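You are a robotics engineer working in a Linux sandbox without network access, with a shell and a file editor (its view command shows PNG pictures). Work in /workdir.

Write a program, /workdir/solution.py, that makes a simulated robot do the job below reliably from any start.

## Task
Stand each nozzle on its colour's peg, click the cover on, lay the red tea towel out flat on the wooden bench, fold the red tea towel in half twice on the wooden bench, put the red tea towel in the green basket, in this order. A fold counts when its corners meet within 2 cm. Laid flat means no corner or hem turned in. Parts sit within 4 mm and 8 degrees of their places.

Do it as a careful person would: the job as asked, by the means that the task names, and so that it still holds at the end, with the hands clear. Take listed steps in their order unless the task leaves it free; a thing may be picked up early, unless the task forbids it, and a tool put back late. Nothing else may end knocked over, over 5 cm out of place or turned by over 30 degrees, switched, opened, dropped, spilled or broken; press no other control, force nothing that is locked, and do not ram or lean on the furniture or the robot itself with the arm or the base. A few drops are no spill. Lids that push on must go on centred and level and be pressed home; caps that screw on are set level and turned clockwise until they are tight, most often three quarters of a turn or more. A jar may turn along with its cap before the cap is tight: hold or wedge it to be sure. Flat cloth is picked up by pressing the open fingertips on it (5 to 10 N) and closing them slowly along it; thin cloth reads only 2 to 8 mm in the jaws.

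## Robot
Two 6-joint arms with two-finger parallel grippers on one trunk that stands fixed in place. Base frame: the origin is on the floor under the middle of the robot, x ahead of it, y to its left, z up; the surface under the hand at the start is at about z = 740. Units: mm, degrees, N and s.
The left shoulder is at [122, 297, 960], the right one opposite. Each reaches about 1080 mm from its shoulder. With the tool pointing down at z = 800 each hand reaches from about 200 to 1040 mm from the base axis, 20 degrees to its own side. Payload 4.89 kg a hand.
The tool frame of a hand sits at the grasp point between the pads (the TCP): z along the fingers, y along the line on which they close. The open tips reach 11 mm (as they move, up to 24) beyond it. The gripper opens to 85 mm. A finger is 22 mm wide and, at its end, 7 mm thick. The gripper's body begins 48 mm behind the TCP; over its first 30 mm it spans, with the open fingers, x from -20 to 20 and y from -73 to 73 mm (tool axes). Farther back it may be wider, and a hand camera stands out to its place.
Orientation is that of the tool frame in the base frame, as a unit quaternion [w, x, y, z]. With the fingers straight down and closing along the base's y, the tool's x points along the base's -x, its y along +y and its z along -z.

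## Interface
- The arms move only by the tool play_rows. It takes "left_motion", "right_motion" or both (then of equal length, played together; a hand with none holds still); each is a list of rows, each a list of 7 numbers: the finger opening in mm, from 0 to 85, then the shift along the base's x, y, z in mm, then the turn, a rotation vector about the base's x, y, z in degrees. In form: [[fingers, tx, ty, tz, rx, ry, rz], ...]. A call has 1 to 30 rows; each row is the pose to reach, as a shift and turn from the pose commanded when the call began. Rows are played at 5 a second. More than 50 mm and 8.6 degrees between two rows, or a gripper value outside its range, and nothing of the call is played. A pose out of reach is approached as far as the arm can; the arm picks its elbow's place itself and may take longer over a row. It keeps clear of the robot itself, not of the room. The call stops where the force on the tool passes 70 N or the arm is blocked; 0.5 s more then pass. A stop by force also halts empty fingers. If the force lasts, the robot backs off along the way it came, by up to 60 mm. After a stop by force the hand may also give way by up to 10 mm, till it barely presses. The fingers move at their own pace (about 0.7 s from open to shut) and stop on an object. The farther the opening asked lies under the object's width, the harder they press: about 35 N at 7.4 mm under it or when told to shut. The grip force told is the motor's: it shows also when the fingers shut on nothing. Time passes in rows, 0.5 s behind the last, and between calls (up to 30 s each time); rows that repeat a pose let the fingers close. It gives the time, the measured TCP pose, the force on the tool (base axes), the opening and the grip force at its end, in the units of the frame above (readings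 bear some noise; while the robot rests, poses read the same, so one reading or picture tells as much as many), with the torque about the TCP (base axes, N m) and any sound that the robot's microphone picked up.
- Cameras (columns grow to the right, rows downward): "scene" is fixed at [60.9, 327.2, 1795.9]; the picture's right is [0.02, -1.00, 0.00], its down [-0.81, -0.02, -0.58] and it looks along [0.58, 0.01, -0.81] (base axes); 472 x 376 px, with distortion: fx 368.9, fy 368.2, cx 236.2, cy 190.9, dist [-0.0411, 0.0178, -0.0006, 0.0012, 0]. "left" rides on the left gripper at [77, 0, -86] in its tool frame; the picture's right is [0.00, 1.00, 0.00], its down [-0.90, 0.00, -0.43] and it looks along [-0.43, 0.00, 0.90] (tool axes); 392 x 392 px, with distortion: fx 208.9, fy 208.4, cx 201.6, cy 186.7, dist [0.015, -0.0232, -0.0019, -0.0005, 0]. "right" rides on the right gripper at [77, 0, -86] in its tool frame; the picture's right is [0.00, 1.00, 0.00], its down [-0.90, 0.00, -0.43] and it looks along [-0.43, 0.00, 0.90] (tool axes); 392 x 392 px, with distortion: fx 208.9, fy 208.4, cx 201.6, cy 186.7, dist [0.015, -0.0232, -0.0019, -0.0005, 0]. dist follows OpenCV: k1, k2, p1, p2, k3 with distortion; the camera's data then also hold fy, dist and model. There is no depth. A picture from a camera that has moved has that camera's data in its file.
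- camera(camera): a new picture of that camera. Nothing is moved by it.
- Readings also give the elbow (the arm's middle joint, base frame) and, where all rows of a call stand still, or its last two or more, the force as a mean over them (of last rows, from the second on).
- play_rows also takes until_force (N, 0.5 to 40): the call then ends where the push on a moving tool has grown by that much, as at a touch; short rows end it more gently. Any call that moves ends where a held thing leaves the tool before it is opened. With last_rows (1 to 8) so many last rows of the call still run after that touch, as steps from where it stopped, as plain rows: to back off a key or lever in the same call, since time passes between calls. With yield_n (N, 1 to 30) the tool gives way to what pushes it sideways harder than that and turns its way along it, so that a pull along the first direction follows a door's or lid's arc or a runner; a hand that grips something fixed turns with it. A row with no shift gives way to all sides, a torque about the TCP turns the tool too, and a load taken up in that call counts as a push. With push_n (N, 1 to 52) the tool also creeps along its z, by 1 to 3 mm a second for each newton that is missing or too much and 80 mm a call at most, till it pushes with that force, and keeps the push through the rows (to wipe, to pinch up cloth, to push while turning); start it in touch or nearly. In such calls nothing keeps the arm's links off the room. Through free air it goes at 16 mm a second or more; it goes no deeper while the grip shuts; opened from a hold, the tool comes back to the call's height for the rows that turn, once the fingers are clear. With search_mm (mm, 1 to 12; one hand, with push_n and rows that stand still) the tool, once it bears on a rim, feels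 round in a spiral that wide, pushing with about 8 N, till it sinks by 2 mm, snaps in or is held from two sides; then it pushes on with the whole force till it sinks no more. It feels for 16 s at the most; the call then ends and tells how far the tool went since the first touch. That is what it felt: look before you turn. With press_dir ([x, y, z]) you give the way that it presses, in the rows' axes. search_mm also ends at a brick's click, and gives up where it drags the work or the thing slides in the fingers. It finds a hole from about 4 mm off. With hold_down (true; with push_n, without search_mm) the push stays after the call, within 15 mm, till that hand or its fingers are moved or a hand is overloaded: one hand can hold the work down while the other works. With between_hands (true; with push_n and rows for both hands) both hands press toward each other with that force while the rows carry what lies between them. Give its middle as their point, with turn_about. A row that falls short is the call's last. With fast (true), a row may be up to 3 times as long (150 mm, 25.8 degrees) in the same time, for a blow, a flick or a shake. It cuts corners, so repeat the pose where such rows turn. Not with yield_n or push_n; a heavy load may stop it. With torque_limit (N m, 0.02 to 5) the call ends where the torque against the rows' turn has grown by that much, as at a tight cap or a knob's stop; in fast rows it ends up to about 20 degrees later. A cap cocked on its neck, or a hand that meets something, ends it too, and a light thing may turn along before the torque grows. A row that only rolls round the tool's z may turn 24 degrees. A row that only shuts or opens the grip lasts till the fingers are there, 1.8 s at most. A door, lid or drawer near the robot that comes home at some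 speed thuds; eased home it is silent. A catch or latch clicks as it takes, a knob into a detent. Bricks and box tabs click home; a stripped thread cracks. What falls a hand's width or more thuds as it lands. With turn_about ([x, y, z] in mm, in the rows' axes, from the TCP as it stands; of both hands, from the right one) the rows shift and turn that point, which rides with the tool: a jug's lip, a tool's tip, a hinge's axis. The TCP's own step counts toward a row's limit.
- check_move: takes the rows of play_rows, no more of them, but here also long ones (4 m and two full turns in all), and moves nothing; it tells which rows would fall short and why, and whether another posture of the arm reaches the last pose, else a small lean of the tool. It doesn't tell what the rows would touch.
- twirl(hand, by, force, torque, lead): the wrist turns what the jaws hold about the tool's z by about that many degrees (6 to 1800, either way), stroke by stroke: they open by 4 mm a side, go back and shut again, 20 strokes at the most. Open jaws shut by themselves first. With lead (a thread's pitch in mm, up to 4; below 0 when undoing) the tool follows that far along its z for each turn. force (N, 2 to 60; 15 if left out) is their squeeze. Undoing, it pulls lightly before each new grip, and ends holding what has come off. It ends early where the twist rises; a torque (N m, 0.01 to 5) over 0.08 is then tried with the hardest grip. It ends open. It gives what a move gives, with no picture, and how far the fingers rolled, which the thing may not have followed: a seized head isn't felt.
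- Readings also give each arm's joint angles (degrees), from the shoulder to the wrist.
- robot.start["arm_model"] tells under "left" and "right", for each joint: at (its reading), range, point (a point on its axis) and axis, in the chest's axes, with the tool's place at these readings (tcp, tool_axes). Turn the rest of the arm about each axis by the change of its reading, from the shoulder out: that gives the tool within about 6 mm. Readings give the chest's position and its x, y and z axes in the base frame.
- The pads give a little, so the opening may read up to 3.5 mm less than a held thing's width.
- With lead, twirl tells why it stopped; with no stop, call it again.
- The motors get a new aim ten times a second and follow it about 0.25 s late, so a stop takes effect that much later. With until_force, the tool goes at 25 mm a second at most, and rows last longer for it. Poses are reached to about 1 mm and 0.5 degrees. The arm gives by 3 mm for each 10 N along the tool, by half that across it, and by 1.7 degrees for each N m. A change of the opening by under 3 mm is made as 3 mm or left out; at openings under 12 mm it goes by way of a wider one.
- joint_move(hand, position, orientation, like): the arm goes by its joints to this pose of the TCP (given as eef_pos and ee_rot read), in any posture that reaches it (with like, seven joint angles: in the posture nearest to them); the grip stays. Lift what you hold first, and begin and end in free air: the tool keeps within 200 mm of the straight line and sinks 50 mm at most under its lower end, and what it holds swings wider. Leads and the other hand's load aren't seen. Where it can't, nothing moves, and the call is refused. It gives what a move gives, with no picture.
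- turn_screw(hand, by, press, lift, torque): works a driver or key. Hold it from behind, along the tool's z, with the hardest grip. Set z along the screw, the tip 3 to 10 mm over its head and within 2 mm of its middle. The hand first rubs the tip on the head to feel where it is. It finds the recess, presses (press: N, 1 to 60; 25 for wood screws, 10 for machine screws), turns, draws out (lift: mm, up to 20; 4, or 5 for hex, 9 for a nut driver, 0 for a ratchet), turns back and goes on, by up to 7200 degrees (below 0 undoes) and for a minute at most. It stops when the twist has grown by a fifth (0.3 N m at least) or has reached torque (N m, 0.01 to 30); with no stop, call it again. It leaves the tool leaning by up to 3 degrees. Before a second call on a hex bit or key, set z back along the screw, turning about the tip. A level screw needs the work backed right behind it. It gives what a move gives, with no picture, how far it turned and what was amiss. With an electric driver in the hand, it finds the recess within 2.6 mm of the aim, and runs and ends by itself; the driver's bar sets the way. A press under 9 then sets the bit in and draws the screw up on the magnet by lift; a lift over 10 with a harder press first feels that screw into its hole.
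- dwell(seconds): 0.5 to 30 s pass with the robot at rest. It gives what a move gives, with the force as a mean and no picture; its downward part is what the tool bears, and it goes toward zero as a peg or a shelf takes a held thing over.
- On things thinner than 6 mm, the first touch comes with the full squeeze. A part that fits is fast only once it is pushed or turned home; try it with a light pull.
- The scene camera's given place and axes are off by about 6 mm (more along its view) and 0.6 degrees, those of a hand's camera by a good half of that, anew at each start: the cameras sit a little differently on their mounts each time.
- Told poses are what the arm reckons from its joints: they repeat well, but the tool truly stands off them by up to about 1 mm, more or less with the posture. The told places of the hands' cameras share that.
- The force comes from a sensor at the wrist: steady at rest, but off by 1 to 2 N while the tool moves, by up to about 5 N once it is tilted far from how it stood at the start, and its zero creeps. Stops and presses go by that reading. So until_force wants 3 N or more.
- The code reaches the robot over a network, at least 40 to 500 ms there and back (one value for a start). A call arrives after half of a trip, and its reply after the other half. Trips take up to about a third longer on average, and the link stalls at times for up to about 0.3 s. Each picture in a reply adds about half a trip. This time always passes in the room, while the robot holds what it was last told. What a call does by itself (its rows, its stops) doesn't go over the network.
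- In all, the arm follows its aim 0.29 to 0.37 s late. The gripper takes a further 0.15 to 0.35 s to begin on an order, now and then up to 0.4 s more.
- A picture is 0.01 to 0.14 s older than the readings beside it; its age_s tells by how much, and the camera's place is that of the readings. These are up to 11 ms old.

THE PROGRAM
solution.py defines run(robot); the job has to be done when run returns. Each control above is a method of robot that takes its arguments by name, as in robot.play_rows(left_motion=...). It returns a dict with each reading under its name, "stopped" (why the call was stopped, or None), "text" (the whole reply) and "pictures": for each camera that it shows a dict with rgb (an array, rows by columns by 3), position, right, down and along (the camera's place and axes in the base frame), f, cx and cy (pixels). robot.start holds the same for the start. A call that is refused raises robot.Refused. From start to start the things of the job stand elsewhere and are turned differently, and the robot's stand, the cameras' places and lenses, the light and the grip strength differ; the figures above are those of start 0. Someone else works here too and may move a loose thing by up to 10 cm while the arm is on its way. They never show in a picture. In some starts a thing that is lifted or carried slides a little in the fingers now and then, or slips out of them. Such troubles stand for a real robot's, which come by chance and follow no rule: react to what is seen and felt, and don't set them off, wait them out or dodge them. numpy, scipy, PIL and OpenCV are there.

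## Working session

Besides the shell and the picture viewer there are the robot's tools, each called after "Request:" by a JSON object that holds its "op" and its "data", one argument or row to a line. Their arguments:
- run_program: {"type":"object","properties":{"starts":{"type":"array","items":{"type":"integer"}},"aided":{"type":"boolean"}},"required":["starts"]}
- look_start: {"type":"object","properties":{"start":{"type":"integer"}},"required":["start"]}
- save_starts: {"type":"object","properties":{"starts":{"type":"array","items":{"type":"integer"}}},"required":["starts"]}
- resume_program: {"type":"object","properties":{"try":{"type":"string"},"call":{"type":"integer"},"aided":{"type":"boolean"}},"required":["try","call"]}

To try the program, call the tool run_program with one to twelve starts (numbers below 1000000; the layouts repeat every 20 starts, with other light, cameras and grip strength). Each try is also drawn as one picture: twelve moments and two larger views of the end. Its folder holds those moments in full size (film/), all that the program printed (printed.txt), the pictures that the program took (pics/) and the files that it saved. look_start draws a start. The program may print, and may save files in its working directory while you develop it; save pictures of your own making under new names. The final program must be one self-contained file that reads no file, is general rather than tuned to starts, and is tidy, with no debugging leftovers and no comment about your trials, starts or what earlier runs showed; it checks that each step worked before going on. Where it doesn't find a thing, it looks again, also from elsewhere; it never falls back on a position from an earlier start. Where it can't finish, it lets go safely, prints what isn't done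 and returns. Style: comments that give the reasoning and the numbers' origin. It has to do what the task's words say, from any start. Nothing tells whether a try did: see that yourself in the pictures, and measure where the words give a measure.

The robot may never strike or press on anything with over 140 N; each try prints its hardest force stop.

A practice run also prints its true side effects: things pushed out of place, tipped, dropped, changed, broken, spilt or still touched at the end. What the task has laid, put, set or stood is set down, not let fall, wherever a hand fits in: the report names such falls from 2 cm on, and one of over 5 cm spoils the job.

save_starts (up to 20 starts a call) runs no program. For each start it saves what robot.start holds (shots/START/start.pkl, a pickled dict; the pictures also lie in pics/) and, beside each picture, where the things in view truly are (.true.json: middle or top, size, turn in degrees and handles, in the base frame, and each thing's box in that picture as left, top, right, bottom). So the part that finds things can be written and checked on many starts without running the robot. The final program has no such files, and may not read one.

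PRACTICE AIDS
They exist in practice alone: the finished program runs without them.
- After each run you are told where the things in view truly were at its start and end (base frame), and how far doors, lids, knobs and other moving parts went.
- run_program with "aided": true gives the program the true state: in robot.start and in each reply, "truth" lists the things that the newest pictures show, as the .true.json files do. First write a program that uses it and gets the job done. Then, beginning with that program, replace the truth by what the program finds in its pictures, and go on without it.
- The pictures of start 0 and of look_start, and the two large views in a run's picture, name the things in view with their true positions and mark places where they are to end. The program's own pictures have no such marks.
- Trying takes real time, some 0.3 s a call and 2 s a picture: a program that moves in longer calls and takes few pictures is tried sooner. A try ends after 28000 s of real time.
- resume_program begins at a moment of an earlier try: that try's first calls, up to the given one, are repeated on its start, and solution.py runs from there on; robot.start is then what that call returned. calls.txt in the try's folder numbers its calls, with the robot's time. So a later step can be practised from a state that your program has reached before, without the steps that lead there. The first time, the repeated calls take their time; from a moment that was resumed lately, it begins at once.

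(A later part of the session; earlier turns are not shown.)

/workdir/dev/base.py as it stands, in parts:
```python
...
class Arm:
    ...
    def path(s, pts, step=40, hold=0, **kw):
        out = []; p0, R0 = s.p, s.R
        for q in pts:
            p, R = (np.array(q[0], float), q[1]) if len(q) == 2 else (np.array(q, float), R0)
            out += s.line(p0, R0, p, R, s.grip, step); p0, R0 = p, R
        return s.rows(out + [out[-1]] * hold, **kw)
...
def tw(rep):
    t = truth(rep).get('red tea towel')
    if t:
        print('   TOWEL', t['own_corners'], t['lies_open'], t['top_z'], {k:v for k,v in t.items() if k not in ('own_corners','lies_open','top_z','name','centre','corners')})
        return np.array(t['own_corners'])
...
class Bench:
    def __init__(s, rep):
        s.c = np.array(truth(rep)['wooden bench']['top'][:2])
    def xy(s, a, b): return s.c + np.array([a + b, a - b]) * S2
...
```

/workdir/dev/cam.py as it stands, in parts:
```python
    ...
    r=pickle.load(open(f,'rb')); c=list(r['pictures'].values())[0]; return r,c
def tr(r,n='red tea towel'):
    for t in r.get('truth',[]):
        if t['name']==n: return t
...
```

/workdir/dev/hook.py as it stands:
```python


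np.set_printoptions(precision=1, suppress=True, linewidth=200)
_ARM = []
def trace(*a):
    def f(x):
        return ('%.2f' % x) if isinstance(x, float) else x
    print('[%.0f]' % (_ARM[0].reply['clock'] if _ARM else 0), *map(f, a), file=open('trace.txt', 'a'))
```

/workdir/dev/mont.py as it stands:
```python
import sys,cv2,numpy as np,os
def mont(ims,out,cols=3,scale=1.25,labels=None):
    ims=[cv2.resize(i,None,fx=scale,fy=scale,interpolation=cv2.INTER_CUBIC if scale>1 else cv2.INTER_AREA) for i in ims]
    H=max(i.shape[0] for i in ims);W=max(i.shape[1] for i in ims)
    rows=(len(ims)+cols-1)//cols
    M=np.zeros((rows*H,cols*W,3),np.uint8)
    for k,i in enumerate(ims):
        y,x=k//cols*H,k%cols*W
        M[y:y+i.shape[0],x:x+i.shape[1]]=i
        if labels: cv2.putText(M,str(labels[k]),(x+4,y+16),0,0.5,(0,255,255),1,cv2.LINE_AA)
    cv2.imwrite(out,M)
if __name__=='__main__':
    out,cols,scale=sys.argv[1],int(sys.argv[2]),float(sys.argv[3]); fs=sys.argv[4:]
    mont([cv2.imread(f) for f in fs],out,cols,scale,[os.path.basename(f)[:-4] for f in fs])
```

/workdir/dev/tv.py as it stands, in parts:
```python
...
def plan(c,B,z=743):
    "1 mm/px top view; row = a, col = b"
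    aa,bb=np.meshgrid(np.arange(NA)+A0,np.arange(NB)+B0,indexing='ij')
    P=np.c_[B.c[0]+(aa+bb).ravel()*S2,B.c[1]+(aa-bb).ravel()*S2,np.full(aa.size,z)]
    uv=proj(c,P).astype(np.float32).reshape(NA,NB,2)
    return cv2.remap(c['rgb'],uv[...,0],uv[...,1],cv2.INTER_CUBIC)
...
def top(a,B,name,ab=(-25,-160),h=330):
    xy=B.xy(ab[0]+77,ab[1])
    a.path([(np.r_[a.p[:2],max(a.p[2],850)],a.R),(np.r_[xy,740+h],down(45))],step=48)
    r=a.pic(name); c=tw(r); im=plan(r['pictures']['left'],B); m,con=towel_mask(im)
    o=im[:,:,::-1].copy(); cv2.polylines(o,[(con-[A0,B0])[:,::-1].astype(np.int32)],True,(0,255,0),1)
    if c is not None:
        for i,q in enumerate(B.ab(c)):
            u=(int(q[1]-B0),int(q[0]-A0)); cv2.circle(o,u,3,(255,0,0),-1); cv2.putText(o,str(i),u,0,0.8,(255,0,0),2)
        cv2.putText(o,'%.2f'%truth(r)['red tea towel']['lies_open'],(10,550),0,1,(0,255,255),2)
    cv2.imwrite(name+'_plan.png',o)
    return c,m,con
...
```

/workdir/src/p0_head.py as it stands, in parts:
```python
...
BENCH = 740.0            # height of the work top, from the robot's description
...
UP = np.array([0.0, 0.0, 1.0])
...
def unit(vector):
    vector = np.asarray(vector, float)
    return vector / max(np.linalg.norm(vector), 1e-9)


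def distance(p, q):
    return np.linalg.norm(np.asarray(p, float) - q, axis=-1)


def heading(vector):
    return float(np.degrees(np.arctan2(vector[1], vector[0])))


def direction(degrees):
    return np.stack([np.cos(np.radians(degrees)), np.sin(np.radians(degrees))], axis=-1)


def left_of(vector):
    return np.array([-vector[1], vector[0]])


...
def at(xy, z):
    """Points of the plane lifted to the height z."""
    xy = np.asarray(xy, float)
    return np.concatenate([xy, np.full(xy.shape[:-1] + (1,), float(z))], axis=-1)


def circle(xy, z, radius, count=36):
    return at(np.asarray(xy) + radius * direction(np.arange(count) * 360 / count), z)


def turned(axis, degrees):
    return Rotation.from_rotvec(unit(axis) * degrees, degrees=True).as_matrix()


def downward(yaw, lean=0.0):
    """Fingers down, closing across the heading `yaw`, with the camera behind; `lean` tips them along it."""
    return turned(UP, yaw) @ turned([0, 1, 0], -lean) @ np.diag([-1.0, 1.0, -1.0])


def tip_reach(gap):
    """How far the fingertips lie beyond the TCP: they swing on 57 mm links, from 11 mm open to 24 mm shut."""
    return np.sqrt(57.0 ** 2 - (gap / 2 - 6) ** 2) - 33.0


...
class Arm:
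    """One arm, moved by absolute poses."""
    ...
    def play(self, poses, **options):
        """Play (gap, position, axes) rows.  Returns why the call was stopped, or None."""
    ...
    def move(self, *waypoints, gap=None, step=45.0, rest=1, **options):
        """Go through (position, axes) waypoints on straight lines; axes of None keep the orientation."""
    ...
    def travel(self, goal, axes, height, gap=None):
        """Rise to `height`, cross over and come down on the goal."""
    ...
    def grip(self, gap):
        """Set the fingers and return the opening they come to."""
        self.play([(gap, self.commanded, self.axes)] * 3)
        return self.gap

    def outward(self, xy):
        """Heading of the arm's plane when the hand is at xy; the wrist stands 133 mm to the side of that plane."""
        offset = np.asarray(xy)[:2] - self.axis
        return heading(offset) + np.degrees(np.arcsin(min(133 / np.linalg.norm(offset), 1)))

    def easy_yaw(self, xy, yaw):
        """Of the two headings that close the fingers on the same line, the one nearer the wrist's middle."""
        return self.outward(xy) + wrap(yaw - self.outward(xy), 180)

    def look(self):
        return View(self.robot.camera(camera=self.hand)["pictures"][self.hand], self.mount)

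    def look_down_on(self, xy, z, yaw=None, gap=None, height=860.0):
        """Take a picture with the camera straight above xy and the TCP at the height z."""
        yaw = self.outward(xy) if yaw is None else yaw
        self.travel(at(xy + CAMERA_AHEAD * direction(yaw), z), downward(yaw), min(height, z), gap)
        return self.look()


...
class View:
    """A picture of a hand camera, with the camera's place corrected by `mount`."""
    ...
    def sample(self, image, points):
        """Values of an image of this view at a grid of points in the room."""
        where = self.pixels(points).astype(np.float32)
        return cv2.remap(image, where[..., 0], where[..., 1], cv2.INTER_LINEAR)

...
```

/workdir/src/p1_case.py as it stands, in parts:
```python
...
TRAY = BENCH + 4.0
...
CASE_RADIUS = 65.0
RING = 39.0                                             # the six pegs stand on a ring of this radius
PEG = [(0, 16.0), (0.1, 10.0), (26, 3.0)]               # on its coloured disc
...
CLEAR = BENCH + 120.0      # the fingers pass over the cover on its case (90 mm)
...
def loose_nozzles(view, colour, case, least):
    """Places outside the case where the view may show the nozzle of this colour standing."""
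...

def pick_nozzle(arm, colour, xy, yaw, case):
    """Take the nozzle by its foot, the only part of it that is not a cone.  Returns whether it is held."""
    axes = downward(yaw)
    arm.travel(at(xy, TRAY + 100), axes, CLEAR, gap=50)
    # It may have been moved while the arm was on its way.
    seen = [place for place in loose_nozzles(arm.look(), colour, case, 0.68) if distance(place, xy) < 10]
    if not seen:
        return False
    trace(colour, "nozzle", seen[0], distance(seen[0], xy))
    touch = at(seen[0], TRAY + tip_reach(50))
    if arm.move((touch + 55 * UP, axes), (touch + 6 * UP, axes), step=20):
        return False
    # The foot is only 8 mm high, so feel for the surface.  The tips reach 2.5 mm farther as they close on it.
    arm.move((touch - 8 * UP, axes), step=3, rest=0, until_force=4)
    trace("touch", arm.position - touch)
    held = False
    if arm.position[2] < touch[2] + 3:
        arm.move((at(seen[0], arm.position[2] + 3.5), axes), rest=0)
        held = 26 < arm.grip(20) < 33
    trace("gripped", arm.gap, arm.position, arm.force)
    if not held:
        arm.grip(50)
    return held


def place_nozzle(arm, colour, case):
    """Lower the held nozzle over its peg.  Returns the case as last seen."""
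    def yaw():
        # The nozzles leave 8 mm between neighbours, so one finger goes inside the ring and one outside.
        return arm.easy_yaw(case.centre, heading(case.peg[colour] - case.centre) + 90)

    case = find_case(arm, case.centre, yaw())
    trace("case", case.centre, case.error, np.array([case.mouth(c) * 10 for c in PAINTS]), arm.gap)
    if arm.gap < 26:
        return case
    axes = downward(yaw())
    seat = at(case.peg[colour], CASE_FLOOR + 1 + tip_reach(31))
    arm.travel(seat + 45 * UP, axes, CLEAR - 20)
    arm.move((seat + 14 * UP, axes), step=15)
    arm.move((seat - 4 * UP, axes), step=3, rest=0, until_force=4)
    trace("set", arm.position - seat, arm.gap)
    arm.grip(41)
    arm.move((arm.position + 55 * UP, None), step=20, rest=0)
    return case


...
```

```bash
cd /workdir; cat runs/013_start20/trace.txt | cut -c1-200; for s in 25 31; do echo; grep -E "calib|surv|cover|knob|lift|push|touch s" runs/013_start$s/trace.txt | cut -c1-200; done
```

```text
[19] calibration [-0.6 -6.6 -3.6 -0.1  0.1  0. ] 4 0.16 [614.4 223.3] [38.7 38.7 38.7 38.7 38.6 38.6]
[26] survey [] [503.3 333.2] 1.48
[29] survey ['red', 'orange', 'yellow', 'green', 'blue', 'purple'] [505.3 333.2] 1.51
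[33] red nozzle [476.7 195.1] 2.24
[37] touch [ 0.3 -0.  -0.1]
[39] gripped 29.60 [476.2 195.5 767.9] [-0.2 -0.5  0.7]
[45] case [614.5 223.3] 0.65 [11.6 10.6 10.5 11.4 10.6  9.3] 29.60
[51] set [ 0.8  0.3 -0.5] 29.60
[58] orange nozzle [366.9 220.4] 1.56
[62] touch [ 0.6 -0.4 -0.1]
[66] gripped 29.10 [366.5 221.4 767.7] [-0.1 -0.6  0. ]
[69] case [615.4 222.2] 0.53 [ 2.5 11.  10.4 11.3 11.  11.4] 29.10
[76] set [ 0.1 -0.1 -0.9] 29.10
[81] yellow nozzle [543.5 129.6] 0.47
[85] touch [-0.3 -0.4 -0.2]
[88] gripped 30.40 [544.1 129.6 768.1] [-0.1 -0.4  0.4]
[91] case [615.6 221.9] 0.78 [ 2.2  1.3 10.1 10.8  9.9  9.7] 30.40
[97] set [ 0.  -0.6 -0.3] 30.40
[103] green nozzle [408.2 262.5] 2.88
[107] touch [ 0.7  0.2 -0. ]
[110] gripped 29.60 [407.8 262.  767.6] [ 1.  -0.2  0.3]
[114] case [616.1 221.3] 0.97 [ 3.3  5.3  4.1 11.4 10.7  9.9] 29.60
[120] set [-0.4  0.  -0.9] 29.60
[125] blue nozzle [501.9  87. ] 1.22
[129] touch [0.5 0.6 3.1]
[129] gripped 49.90 [502.4  87.6 767.8] [ 0.5 -0.4  1.2]
[133] purple nozzle [434.8 154.1] 0.63
[136] touch [0.5 0.3 3.4]
[136] gripped 49.90 [435.3 154.4 768.1] [0.6 0.  0.5]
[141] case [617.9 219.5] 0.99 [ 2.3  4.3  4.8  4.2 12.2 11.1]
[144] survey [] [503.9 332.5] 1.45
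[146] survey ['blue', 'purple'] [504.9 333.5] 1.51
[150] blue nozzle [502.   87.3] 0.82
[154] touch [1.1 0.4 3. ]
[158] gripped 28.30 [501.3  86.7 771.1] [0.7 0.  0.7]
[160] case [617.8 219.7] 1.01 [ 2.1  3.3  4.4  3.7 10.9 11.6] 28.30
[166] set [ 0.1 -0.   3. ] 28.30
[172] purple nozzle [434.6 154.1] 0.48
[175] touch [0.2 0.4 3.1]
[175] gripped 49.70 [434.8 154.5 767.8] [ 0.8 -0.2  1.3]
[180] case [618.1 219.5] 1.01 [ 2.5  4.1  5.1  4.4  2.3 11.1]
[183] survey [] [503.1 333.5] 1.47
[185] survey ['purple'] [504.1 333.5] 1.50
[189] purple nozzle [434.7 154.4] 0.31
[192] touch [-0.3  0.   3. ]
[196] gripped 28.90 [434.5 154.3 770.8] [0.6 0.4 0.3]
[200] case [617.7 219.9] 1.02 [2.5 1.2 4.2 3.5 3.5 9.6] 28.90
[206] set [0.1 0.1 2.4] 28.90
[212] case [617.9 219.7] 1.05 [2.6 4.1 5.3 4.6 2.4 2.5]
[215] cover [505.1 333.5] 1.48
[216] cover [505.1 334.5] 1.50
[221] knob 25.50 [-0.4 -0.7  0.4]
[228] knob 25.50 [0.  0.3 0.3]
[230] lifted 25.50 [ 0.2 -0.4 -0.6]
[238] touch stopped in row 8 (left hand): the force on the tool changed by as much as was asked; the commanded pose now lies on the row's line, as far along as the tool got [-0.3  0.5  9.2] [ 0.7 -0.1
[240] push 15 None [0.1 0.4 9. ] [-2.7  0.5 14.7] 25.50 {'stopped': None, 'clock': 239.8, 'pictures': {}}
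[242] push 30 None [0.4 0.5 8.1] [-5.6  1.6 28.5] 25.50 {'stopped': None, 'clock': 241.8, 'heard': 'snap', 'pictures': {}}
[244] push 40 None [1.  0.1 3.4] [-4.5  0.4 33.9] 25.50 {'stopped': None, 'clock': 243.9, 'pictures': {}}

[18] calibration [ 0.4 -0.1 -1.7  0.3 -0.1 -0.1] 4 0.13 [650.8 118. ] [39.  39.  39.  39.  38.8 39. ]
[25] survey [] [540.9 228.1] 1.40
[28] survey ['red', 'orange', 'yellow', 'green', 'blue', 'purple'] [540.9 228.1] 1.56
[144] survey [] [540.3 227.4] 1.47
[147] survey ['blue', 'purple'] [541.3 228.4] 1.55
[169] survey [] [541.1 227.4] 1.44
[171] survey ['blue', 'purple'] [541.1 228.4] 1.57
[193] survey [] [540.2 227.8] 1.45
[195] survey ['blue', 'purple'] [541.2 227.8] 1.57

[18] calibration [ 2.2 -0.  -2.2 -0.  -0.4 -0.1] 4 0.12 [721.2 259.2] [38.4 38.4 38.4 38.4 38.4 38.4]
[25] survey [] [609.3 368.4] 1.35
[27] survey ['red', 'orange', 'yellow', 'green', 'blue', 'purple'] [610.3 369.4] 1.35
[165] cover [611.3 369.4] 1.44
[166] cover [611.3 369.4] 1.39
[171] knob 25.70 [ 0.1 -0.1  1.2]
[178] knob 25.70 [-1.1 -0.7  1.8]
[181] lifted 25.70 [ 0.  -0.2 -1.1]
[188] touch stopped in row 8 (left hand): the force on the tool changed by as much as was asked; the commanded pose now lies on the row's line, as far along as the tool got [ 0.5 -0.1 10. ] [-0.6  0.1
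[190] push 15 None [0.2 0.2 9.3] [-3.4  0.2 12.8] 25.70 {'stopped': None, 'clock': 189.7, 'pictures': {}}
[192] push 30 None [ 0.4 -0.4  7.6] [-7.6  1.  28.6] 25.70 {'stopped': None, 'clock': 191.7, 'heard': 'snap', 'pictures': {}}
[194] push 40 None [ 1.4 -0.7  1.2] [-5.9 -0.5 37.5] 25.70 {'stopped': None, 'clock': 193.7, 'pictures': {}}
```

```bash
cd /workdir; grep -E "nozzle|touch|gripped|set" runs/013_start25/trace.txt | cut -c1-100 | tail -26; grep -E "touch" runs/013_start31/trace.txt | cut -c1-60; sed -n '70,82p' runs/013_start25/calls.txt; ls runs/013_start25/pics | grep png | tr '\n' ' '
```

```text
[111] gripped 28.40 [445.1 157.6 768.6] [-0.2 -0.5  0. ]
[120] set [0.2 0.3 0.8] 28.40
[126] blue nozzle [539.5 -18. ] 1.25
[130] touch [ 0.5 -0.5  4.7]
[130] gripped 49.70 [540.  -18.5 769.4] [-0.5 -0.3  0.5]
[134] purple nozzle [471.6  48.7] 1.35
[137] touch [-0.1  0.4  4.4]
[137] gripped 49.70 [471.5  49.1 769.1] [ 0.1 -0.5  0.5]
[150] blue nozzle [539.2 -17.9] 1.35
[154] touch [0.5 0.2 4.5]
[154] gripped 50.40 [539.7 -17.7 769.2] [-0.2 -0.5  0.6]
[158] purple nozzle [471.7  48.8] 1.00
[161] touch [ 0.2 -0.1  4.2]
[161] gripped 50.40 [471.9  48.7 768.9] [-0.1  0.   1.3]
[174] blue nozzle [539.3 -17.8] 1.54
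[178] touch [0.5 0.  4.3]
[178] gripped 50.40 [539.8 -17.8 769. ] [-0.1 -0.4  1.2]
[182] purple nozzle [471.9  48.7] 1.08
[185] touch [0.4 0.2 4.1]
[185] gripped 50.40 [472.3  48.9 768.8] [0.2 0.5 1. ]
[199] blue nozzle [539.4 -18. ] 1.31
[202] touch [ 0.1 -0.2  4.3]
[202] gripped 50.40 [539.5 -18.2 769. ] [ 0.1 -0.2  1. ]
[206] purple nozzle [471.5  49.2] 1.55
[210] touch [-0.3 -0.3  4.2]
[210] gripped 50.40 [471.2  48.9 768.9] [-0.1 -0.4  1.2]
[35] touch [ 0.4  0.4 -0. ]
[58] touch [-0.1  0.5  0.1]
[80] touch [-0.7  0.2 -0.1]
[101] touch [ 0.2 -0.3  0.1]
[122] touch [ 0.2 -0.1  2.8]
[143] touch [1.1 0.  1. ]
[188] touch stopped in row 8 (left hand): the force on the t
70 126.2 s play_rows
71 126.3 s camera
72 128.4 s play_rows
73 129.7 s play_rows
74 131.1 s play_rows
75 133.5 s play_rows
76 133.7 s camera
77 135.8 s play_rows
78 137.0 s play_rows
79 138.4 s play_rows
80 141.3 s play_rows
81 141.4 s camera
82 144.4 s play_rows
000_left.png 000_right.png 000_scene.png 003_left.png 006_left.png 008_left.png 011_left.png 013_left.png 016_left.png 018_left.png 021_left.png 023_left.png 031_left.png 040_left.png 048_left.png 057_left.png 065_left.png 074_left.png 081_left.png 090_left.png 096_left.png 102_left.png 104_left.png 106_left.png 109_left.png 114_left.png 120_left.png 123_left.png 125_left.png 127_left.png 133_left.png 139_left.png 141_left.png 143_left.png 145_left.png 151_left.png 157_left.png 
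```

View /workdir/runs/013_start20/film.png

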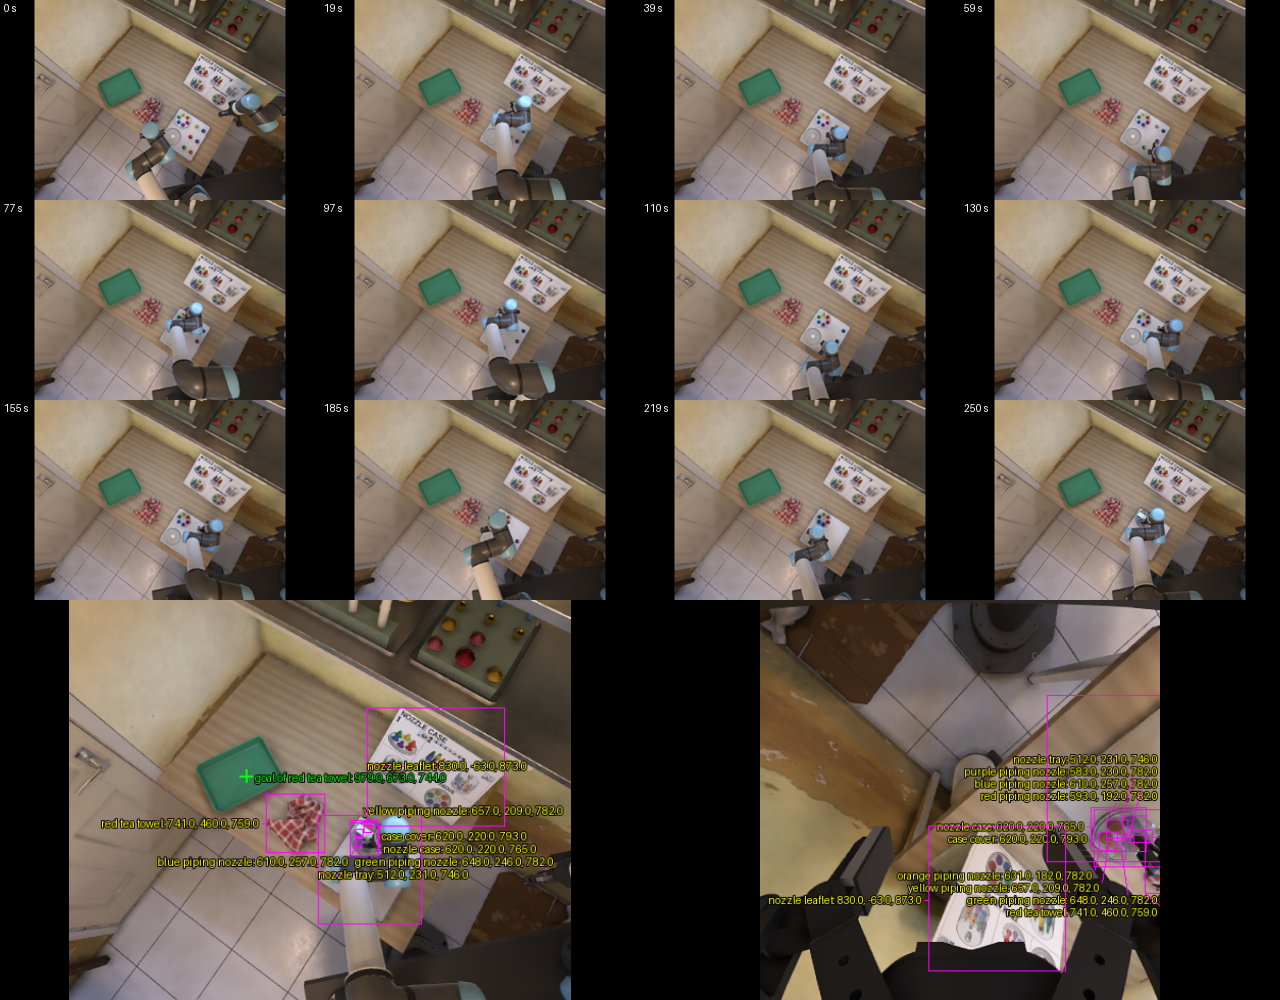

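```bash
cd /workdir; ls runs/010_start15 runs/009_start15 runs/011_start3; cat dev/e7.py; python3 dev/mont.py tmp/a.png 3 1.5 $(ls runs/010_start15/pics/*left.png | tail -6)
```

```text
runs/009_start15:
calls.txt
film
film.png
l1.pkl
l2.pkl
pics
printed.txt
r1.pkl
r2.pkl
r3.pkl
r4.pkl
r5.pkl
r6.pkl
r7.pkl
r9.pkl
solution.py
t0.pkl
t1.pkl

runs/010_start15:
calls.txt
film
film.png
l1.pkl
l2.pkl
m1.pkl
m2.pkl
pics
printed.txt
r2.pkl
r3.pkl
solution.py
t0.pkl
t1.pkl
t2.pkl

runs/011_start3:
calls.txt
film
film.png
pics
printed.txt
solution.py
t00.pkl
t00_plan.png
t01.pkl
t01_plan.png
t02.pkl
t02_plan.png
t03.pkl
t03_plan.png
t04.pkl
t04_plan.png
t05.pkl
t05_plan.png
t06.pkl
t06_plan.png
t07.pkl
t07_plan.png
t08.pkl
t08_plan.png
def carry(a,p,q,R0,R1,peak,b=None,B=None,tag=''):
    d=np.linalg.norm(q-p)
    pts=[(0.12,0.55),(0.3,0.95),(0.55,1),(0.8,0.6),(0.95,0.2)]
    v=Ro.from_matrix(R1@R0.T).as_rotvec()
    Rs=lambda t:Ro.from_rotvec(v*t).as_matrix()@R0
    P=[(tcp(p+(q-p)*t,peak*h,Rs(t)),Rs(t)) for t,h in pts]+[(tcp(q,6,R1),R1)]
    a.path(P[:3],step=20)
    if b: report(B,tw(b.pic('m'+tag)))
    a.path(P[3:],step=20)
def run(robot):
    a = Arm(robot); b = Arm(robot,'right'); r=a.pic('t0'); c = tw(r); B = Bench(r); t0=time.time()
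    watch(b,B)
    e = unit(c[0,:2]-c[1,:2]); u = unit(c[2,:2]-c[1,:2])
    p = c[1,:2]+8*e+14*u; q=c[0,:2]-12*e+14*u
    R = down(wrap(ang(e)+90,180)); print('yaw',wrap(ang(e)+90,180), radial(q))
    pinch(a,p,R,g=30); a.pic('l1')
    R1=rot(np.r_[perp(e),0],0)@R
    carry(a,p,q,R,R1,110,b,B,'1'); a.st(); report(B,tw(b.pic('r2')))
    release(a)
    c1=look(a,B.xy(-20,-200),'t1'); report(B,c1)
    u1=unit(c1[1,:2]-c1[2,:2])
    p=c1[2,:2]+14*u1+8*e; q=c[0,:2]+u*(430-14)-12*e
    pinch(a,p,R,g=30); a.pic('l2')
    carry(a,p,q,R,R1,90,b,B,'2'); a.st(); report(B,tw(b.pic('r3')))
    release(a)
    c1=look(a,B.xy(-20,-200),'t2'); report(B,c1)
```

View /workdir/tmp/a.png

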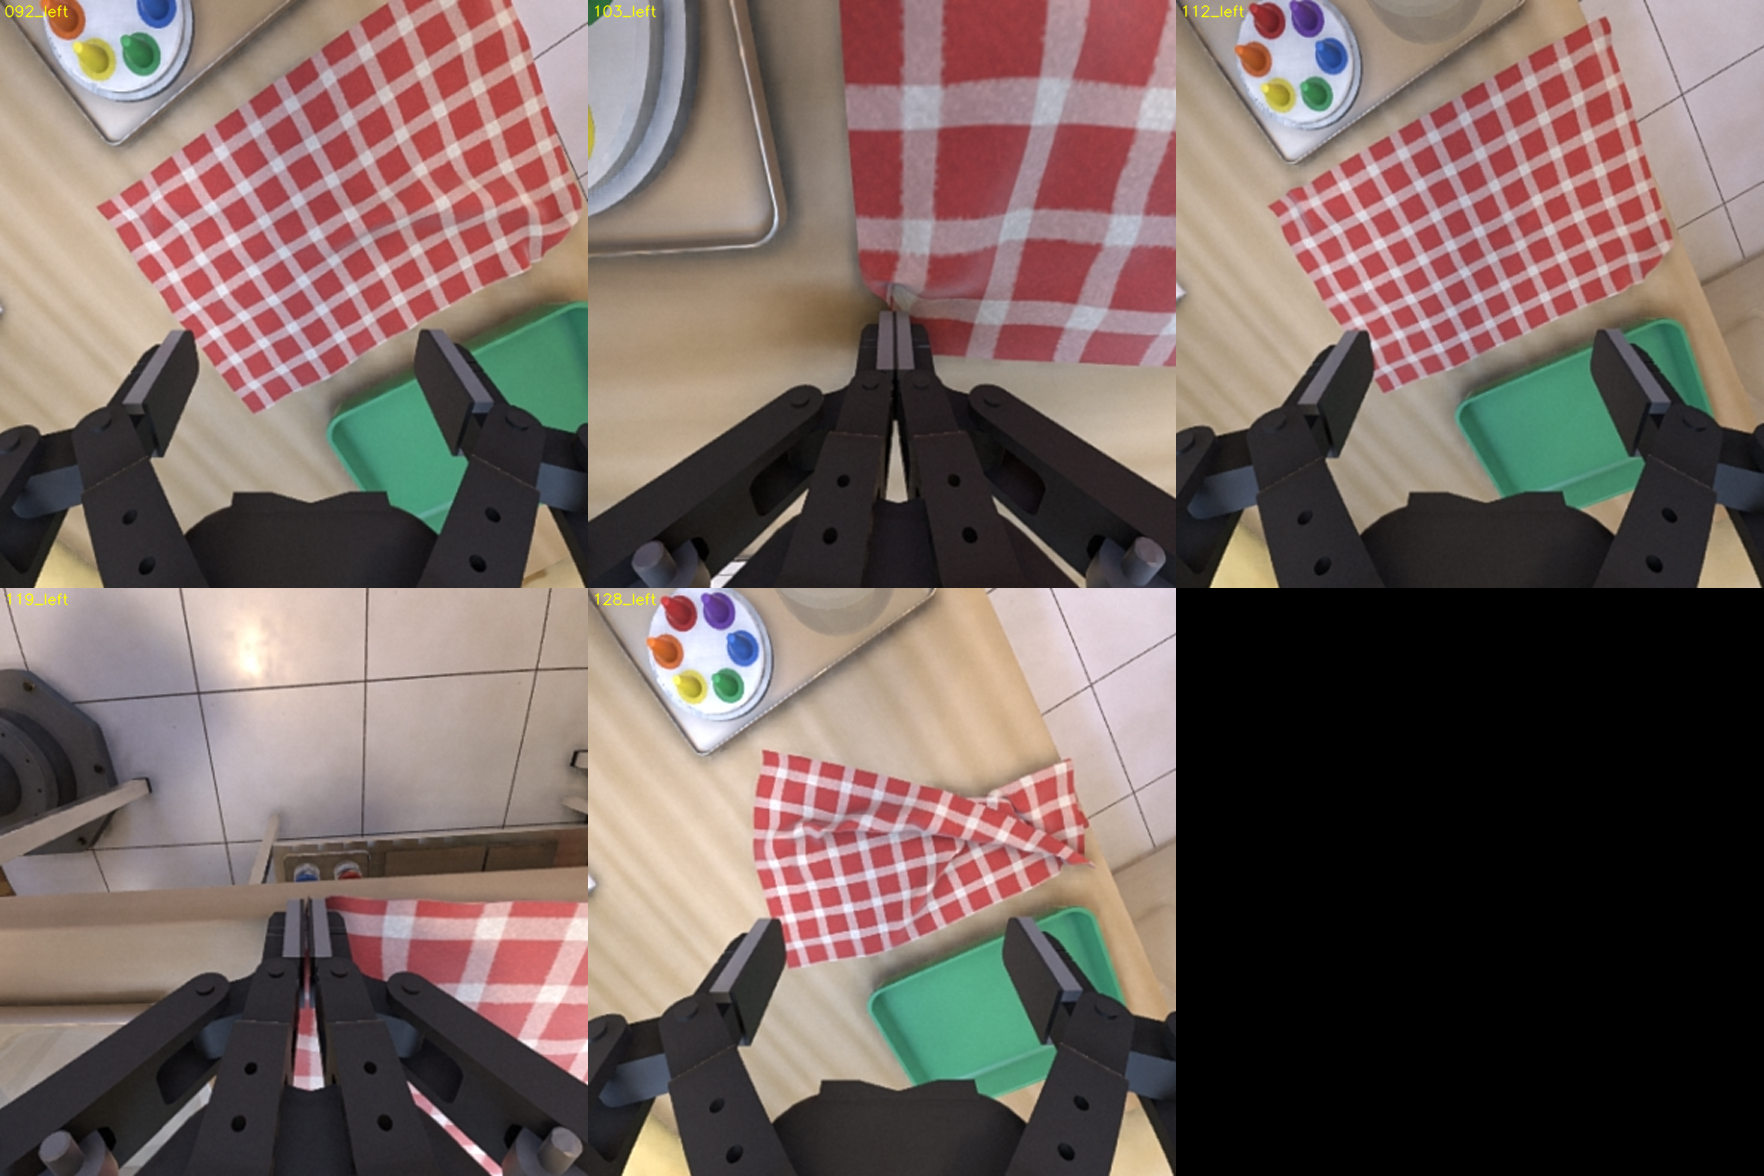

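```bash
cd /workdir; cat dev/e6.py | head -40; python3 - <<'E'
s=open('src/p1_case.py').read()
a=s.index('def pick_nozzle'); b=s.index('def place_nozzle')
s=s[:a]+'''def pick_nozzle(arm, colour, xy, yaw, case):
    """Take the nozzle by its foot, the only part of it that is not a cone.  Returns whether it is held."""
    gap = 42.0
    for turn in (0, 90, 45):
        axes = downward(arm.easy_yaw(xy, yaw + turn))
        arm.travel(at(xy, TRAY + 100), axes, CLEAR, gap)
        # It may have been moved while the arm was on its way.
        seen = [place for place in loose_nozzles(arm.look(), colour, case, 0.68) if distance(place, xy) < 10]
        if not seen:
            return False
        trace(colour, "nozzle", seen[0], distance(seen[0], xy))
        xy = seen[0]
        # The foot is only 8 mm high, so feel for the surface.  An early touch is the tray's rim or a neighbour.
        touch = at(xy, TRAY + tip_reach(gap))
        arm.move((touch + 55 * UP, axes), (touch + 11 * UP, axes), step=20)
        arm.move((touch - 8 * UP, axes), step=3, rest=0, until_force=4)
        trace("touch", arm.position - touch)
        if arm.position[2] < touch[2] + 2:
            arm.move((at(xy, arm.position[2] + 2.5), axes), rest=0)
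            if 26 < arm.grip(20) < 33:
                return True
            arm.grip(gap)
    return False


'''+s[b:]
s=s.replace("RING = 39.0 ","RING = 38.8 ")
open('src/p1_case.py','w').write(s)
E
cat > src/p2_cloth.py <<'E'


# ------------------------------------------------------------------------------------------------ cloth basics

TOWEL = np.array([290.0, 430.0])     # width and length, measured when it lay flat
CLOTH = BENCH + 2.0
PINCH_GAP = 32.0


def disc(radius):
    return cv2.getStructuringElement(cv2.MORPH_ELLIPSE, (2 * radius + 1, 2 * radius + 1))


def redness(rgb):
    """About 0.4 on the towel's red checks, 0.15 on its stripes, and under 0.05 on wood, steel and floor."""
    red, green, blue = np.moveaxis(rgb.astype(np.float32), -1, 0)
    return (red - green - 1.2 * np.maximum(green - blue, 0)) / (red + green + 20)


class Zone:
    """The free part of the bench.  Its axes run along the front edge, away from the robot, and into the bench."""

    def __init__(self, centre, along, inward, edge):
        self.centre, self.axes, self.edge = centre, np.array([along, inward]), edge
        self.first = np.array([-300, -340])
        self.grid = self.to_base(self.first + np.moveaxis(np.mgrid[:600, :680], 0, -1))

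    def to_base(self, local):
        return self.centre + np.asarray(local, float) @ self.axes

    def to_local(self, xy):
        return (np.asarray(xy, float)[..., :2] - self.centre) @ self.axes.T


class Towel:
    """The towel's outline in a plan of the zone, at 1 mm a pixel."""

    def __init__(self, view, zone):
        self.zone, self.view = zone, view
        self.plan = view.sample(view.rgb, at(zone.grid, CLOTH))
        self.red = redness(cv2.GaussianBlur(self.plan, (0, 0), 1.2))
        mask = cv2.morphologyEx((self.red > 0.13).astype(np.uint8), cv2.MORPH_OPEN, disc(1))
        mask = cv2.morphologyEx(mask, cv2.MORPH_CLOSE, disc(11))
        outlines, _ = cv2.findContours(mask, cv2.RETR_EXTERNAL, cv2.CHAIN_APPROX_NONE)
        outline = max(outlines, key=cv2.contourArea)
        self.mask = cv2.drawContours(np.zeros_like(mask), [outline], -1, 1, -1)
        self.outline = outline[:, 0, ::-1] + zone.first.astype(float)
        self.depth = cv2.distanceTransform(self.mask, cv2.DIST_L2, 3)
        self.share = self.mask.sum() / TOWEL.prod()

    def inside(self, local):
        """How far points lie inside the outline."""
        return ndimage.map_coordinates(self.depth, np.moveaxis(np.asarray(local) - self.zone.first, -1, 0), order=0)

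    def pinch_spot(self, way, gap=PINCH_GAP):
        """The point farthest along `way` where both fingertips, closing across it, land on cloth on the bench."""
        points = np.argwhere(self.mask[::2, ::2]) * 2.0 + self.zone.first
        tips = points[:, None] + np.outer([-1, 1], left_of(way)) * (gap / 2 + 3)
        good = (self.inside(tips).min(axis=1) > 4) & (tips[..., 1].min(axis=1) > self.zone.edge + 10)
        return points[good][np.argmax(points[good] @ way)]


def look_at_towel(arm, zone):
    """One picture of the whole zone: from 450 mm up the camera sees 130 mm behind it and 270 mm ahead."""
    view = arm.look_down_on(zone.to_base([-70, 0]), BENCH + 365, heading(zone.axes[0]), gap=85, height=CLEAR + 60)
    return Towel(view, zone)


def lean_needed(arm, xy):
    """The arm reaches 920 mm with the fingers down, and up to 1060 mm with them leaning outward."""
    return float(np.interp(distance(xy, arm.axis), [875, 925, 970, 1010, 1040], [0, 12, 24, 35, 50]))


def carrying(arm, xy, yaw):
    """Orientation with this heading that reaches xy."""
    return turned(at(left_of(direction(arm.outward(xy))), 0), -lean_needed(arm, xy)) @ downward(yaw)


def tool_at(xy, height, axes):
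    """TCP for which the lowest corner of the shut fingertips (22 by 14 mm) is this high over the bench at xy."""
    return at(xy, BENCH + height + 11 * abs(axes[2, 0]) + 7 * abs(axes[2, 1])) - tip_reach(0) * axes[:, 2]


def pinch(arm, xy, yaw, gap=PINCH_GAP, force=7):
    """Press the open fingertips on the cloth and shut them slowly.  Returns the heading used."""
    yaw, lean = arm.easy_yaw(xy, yaw), lean_needed(arm, xy)
    if lean:
        # Both tips touch only if the hand leans along its own heading, which must then be near the arm's.
        off = np.clip(yaw - arm.outward(xy), -35, 35)
        yaw, lean = arm.outward(xy) + off, lean / np.cos(np.radians(off))
    axes = downward(yaw, lean)
    start = tool_at(xy, 8, axes) + (tip_reach(0) - tip_reach(gap)) * axes[:, 2]
    arm.travel(start, axes, CLEAR + 20, gap)
    gaps = [gap] * 4 + list(np.arange(gap - 7, 4, -7)) + [0] * 3
    arm.play([(opening, arm.commanded, axes) for opening in gaps], push_n=force, press_dir=[0, 0, -1])
    trace("pinch", arm.position, arm.force, arm.gap)
    return yaw


def let_go(arm, gap=PINCH_GAP):
    here, axes = arm.commanded, arm.axes
    arm.play([(gap, here, axes)] * 4 + [(gap, here + rise * UP, axes) for rise in (15, 40, 80)])


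def carry(arm, route, yaw, step=25.0):
    """Take the shut fingertips through (xy, height) points."""
    poses = [(xy, height, carrying(arm, xy, yaw)) for xy, height in route]
    return arm.move(*[(tool_at(xy, height, axes), axes) for xy, height, axes in poses], step=step, rest=0)


def drag(arm, zone, spot, goal, way, lift=15, end=5):
    """Pinch the cloth at a spot of the zone and pull it low over the bench to the goal."""
    start, goal = zone.to_base(spot), zone.to_base(goal)
    yaw = pinch(arm, start, heading(way @ zone.axes))
    carry(arm, [(start, lift), (goal, lift), (goal, end)], yaw)
    held = arm.gap > 0.8
    trace("dragged", arm.gap)
    let_go(arm)
    return held
E
cat >> dev/hook.py <<'E'
def start_no():
    import os; return int(os.getcwd().split('start')[-1])
_N = [0]; _T = {}
_look = Arm.look
def _look2(self):
    rep = self.robot.camera(camera=self.hand)
    _T.clear(); _T.update({t['name']: t for t in rep.get('truth') or []})
    return View(rep['pictures'][self.hand], self.mount)
Arm.look = _look2
def true_zone(robot, a0=-38, b0=-160):
    T = {t['name']: t for t in robot.start['truth']}
    if 'wooden bench' not in T:
        T = {t['name']: t for t in robot.camera(camera='scene')['truth']}
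    A, B = direction(45.), direction(-45.)
    return Zone(np.array(T['wooden bench']['top'][:2]) + a0 * A + b0 * B, A, B, -395 - b0)
def true_corners(zone):
    t = _T.get('red tea towel')
    return None if t is None else zone.to_local(t['own_corners'])
def show(t, tag='', marks=()):
    import pickle
    z = t.zone; o = t.plan[:, :, ::-1].copy()
    px = lambda q: (int(q[1] - z.first[1]), int(q[0] - z.first[0]))
    cv2.polylines(o, [(t.outline - z.first)[:, ::-1].astype(np.int32)], True, (0, 255, 0), 1)
    c = true_corners(z); txt = '%s %.2f' % (tag, t.share)
    if c is not None:
        for i, q in enumerate(c):
            cv2.circle(o, px(q), 4, (255, 0, 0), -1); cv2.putText(o, str(i), px(q + [-6, 4]), 0, 0.9, (255, 0, 0), 2)
        w = _T['red tea towel']; txt += ' T%.2f z%d' % (w['lies_open'], w['top_z'] - 740)
        trace('TOWEL', tag, c.round().astype(int).tolist(), [int(q[2] - 740) for q in w['own_corners']], w['lies_open'], w['top_z'] - 740, t.share)
    for q in marks: cv2.drawMarker(o, px(q), (0, 255, 255), cv2.MARKER_CROSS, 14, 2)
    cv2.putText(o, txt, (8, 590), 0, 1.1, (0, 255, 255), 2)
    cv2.imwrite('v%02d.jpg' % _N[0], o)
    pickle.dump(dict(picture=t.view.picture, mount=_ARM[0].mount, zone=(z.centre, z.axes, z.edge), truth=dict(_T), tag=tag), open('v%02d.pkl' % _N[0], 'wb'))
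    _N[0] += 1
def see(arm, zone, tag='', marks=()):
    t = look_at_towel(arm, zone); show(t, tag, marks); return t
SIGNS = np.array([(1, 1), (-1, 1), (-1, -1), (1, -1)], float)
E
cat > dev/grid.py <<'E'
"usage: grid.py run scale sel [starts]  -> tmp/a.png; one row per start; sel is a python slice or list of view numbers"
import sys,glob,cv2,numpy as np,os
run,scale,sel=sys.argv[1],float(sys.argv[2]),sys.argv[3]
ds=sorted(glob.glob(f'/workdir/runs/{run}_start*'),key=lambda d:int(d.split('start')[-1]))
if len(sys.argv)>4 and sys.argv[4]!='all': ds=[d for d in ds if d.split('start')[-1] in sys.argv[4].split(',')]
wrapn=int(sys.argv[5]) if len(sys.argv)>5 else 0
rows=[]
for d in ds:
    fs=sorted(glob.glob(d+'/v*.jpg')); fs=list(np.atleast_1d(eval('np.array(fs)['+sel+']'))) if fs else []
    ims=[]
    for f in fs:
        im=cv2.imread(f)[20:,20:-10]; cv2.putText(im,d.split('start')[-1]+'/'+os.path.basename(f)[1:3],(5,34),0,1.2,(255,255,0),3)
        ims.append(cv2.resize(im,None,fx=scale,fy=scale,interpolation=cv2.INTER_AREA))
    rows.append(ims)
if wrapn:
    al=[i for r in rows for i in r]; rows=[al[i:i+wrapn] for i in range(0,len(al),wrapn)]
h,w=[i for r in rows for i in r][0].shape[:2]; M=np.zeros((h*len(rows),w*max(map(len,rows)),3),np.uint8)
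for y,r in enumerate(rows):
    for x,i in enumerate(r): M[y*h:y*h+h,x*w:x*w+w]=i
cv2.imwrite('/workdir/tmp/a.png',M); print(M.shape)
E
cat > dev/r2.py <<'E'
def pull(arm, zone, t, i, extra=(0, 0), lift=15, end=5):
    way = unit(SIGNS[i])
    for _ in range(2):
        spot = t.pinch_spot(way); goal = SIGNS[i] * (TOWEL / 2 - 17) + extra
        held = drag(arm, zone, spot, goal, way, lift, end)
        t = see(arm, zone, 'p%d%s' % (i, '' if held else 'MISS'), [spot, goal])
        if held: break
    return t
def run(robot):
    arm = Arm(robot, "left"); _ARM.append(arm); zone = true_zone(robot); s = start_no()
    t = see(arm, zone)
    V = {3: 'a', 4: 'b', 6: 'c', 7: 'd', 8: 'e', 9: 'f', 10: 'g', 12: 'h', 14: 'i', 15: 'j', 17: 'k', 18: 'l'}[s]
    P = lambda *a, **k: pull(arm, zone, t, *a, **k)
    if V in 'abcdef':
        for i in (0, 2, 1): t = P(i)
    if V in 'ab':      # corner 3 over the edge, let go in the air
        t = P(3, (0, -110 if V == 'a' else -150))
    if V in 'cd':      # whole front hem over the edge
        t = P(3, (0, -90 if V == 'c' else -120)); t = P(2, (0, -90 if V == 'c' else -120))
    if V in 'ef':      # lift and lay inward
        t = P(3); way = unit(SIGNS[3]); inside, h = (45, 100) if V == 'e' else (60, 130)
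        tip = t.outline[np.argmax(t.outline @ way)]; spot = t.pinch_spot(way); spot = spot + way * ((tip - spot) @ way - inside)
        yaw = pinch(arm, zone.to_base(spot), heading(way @ zone.axes) + 90)
        carry(arm, [(zone.to_base(spot - way * k * h), z) for k, z in [(0, 15), (0.2, h), (0.5, h * .75), (1.1, 8)]], yaw, 20); let_go(arm)
        t = see(arm, zone, 'lift', [spot]); t = P(3)
    if V in 'gh':      # corner 3 first, over the edge
        t = P(3, (0, -110 if V == 'g' else -70))
        for i in ((1, 0, 2) if V == 'g' else (0, 1, 2)): t = P(i)
    if V in 'ij':      # both front corners first
        t = P(2, (0, -60)); t = P(3, (0, -100))
        for i in ((0, 1) if V == 'i' else (1, 0)): t = P(i, (0, -40))
    if V in 'kl':
        for i in ((1, 0, 2) if V == 'k' else (0, 1, 2)): t = P(i, (0, -30), lift=40)
        t = P(3, (0, -110), lift=40)
    for i in (1, 0, 2, 3, 1): t = P(i)
E
mk(){ cat src/p0_head.py src/p1_case.py src/p2_cloth.py dev/hook.py dev/$1.py > solution.py; python3 -m py_compile solution.py; }; declare -f mk > dev/mk.sh; mk r2
```

```text
def run(robot):
    a = Arm(robot); b = Arm(robot,'right'); r=a.pic('t0'); c = tw(r); B = Bench(r); t0=time.time()
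    watch(b,B)
    m = (c[0,:2]+c[1,:2])/2; e = unit(c[0,:2]-c[1,:2]); u = unit(c[2,:2]-c[1,:2])
    p = m+8*u
    R = down(wrap(ang(u)+90,180)); print('yaw',wrap(ang(u)+90,180))
    pinch(a,p,R,g=30); b.pic('r1'); a.pic('l1')
    for k,(s,h) in enumerate([(50,70),(130,130),(230,150),(330,90),(400,35),(418,10)]):
        a.go(tcp(p+s*u,h,R),step=20); report(B,tw(b.pic(f'r{k+2}')))
    a.pic('l2')
    release(a); b.pic('r9')
    c=look(a,B.xy(-20,-200),'t1'); report(B,c)
```

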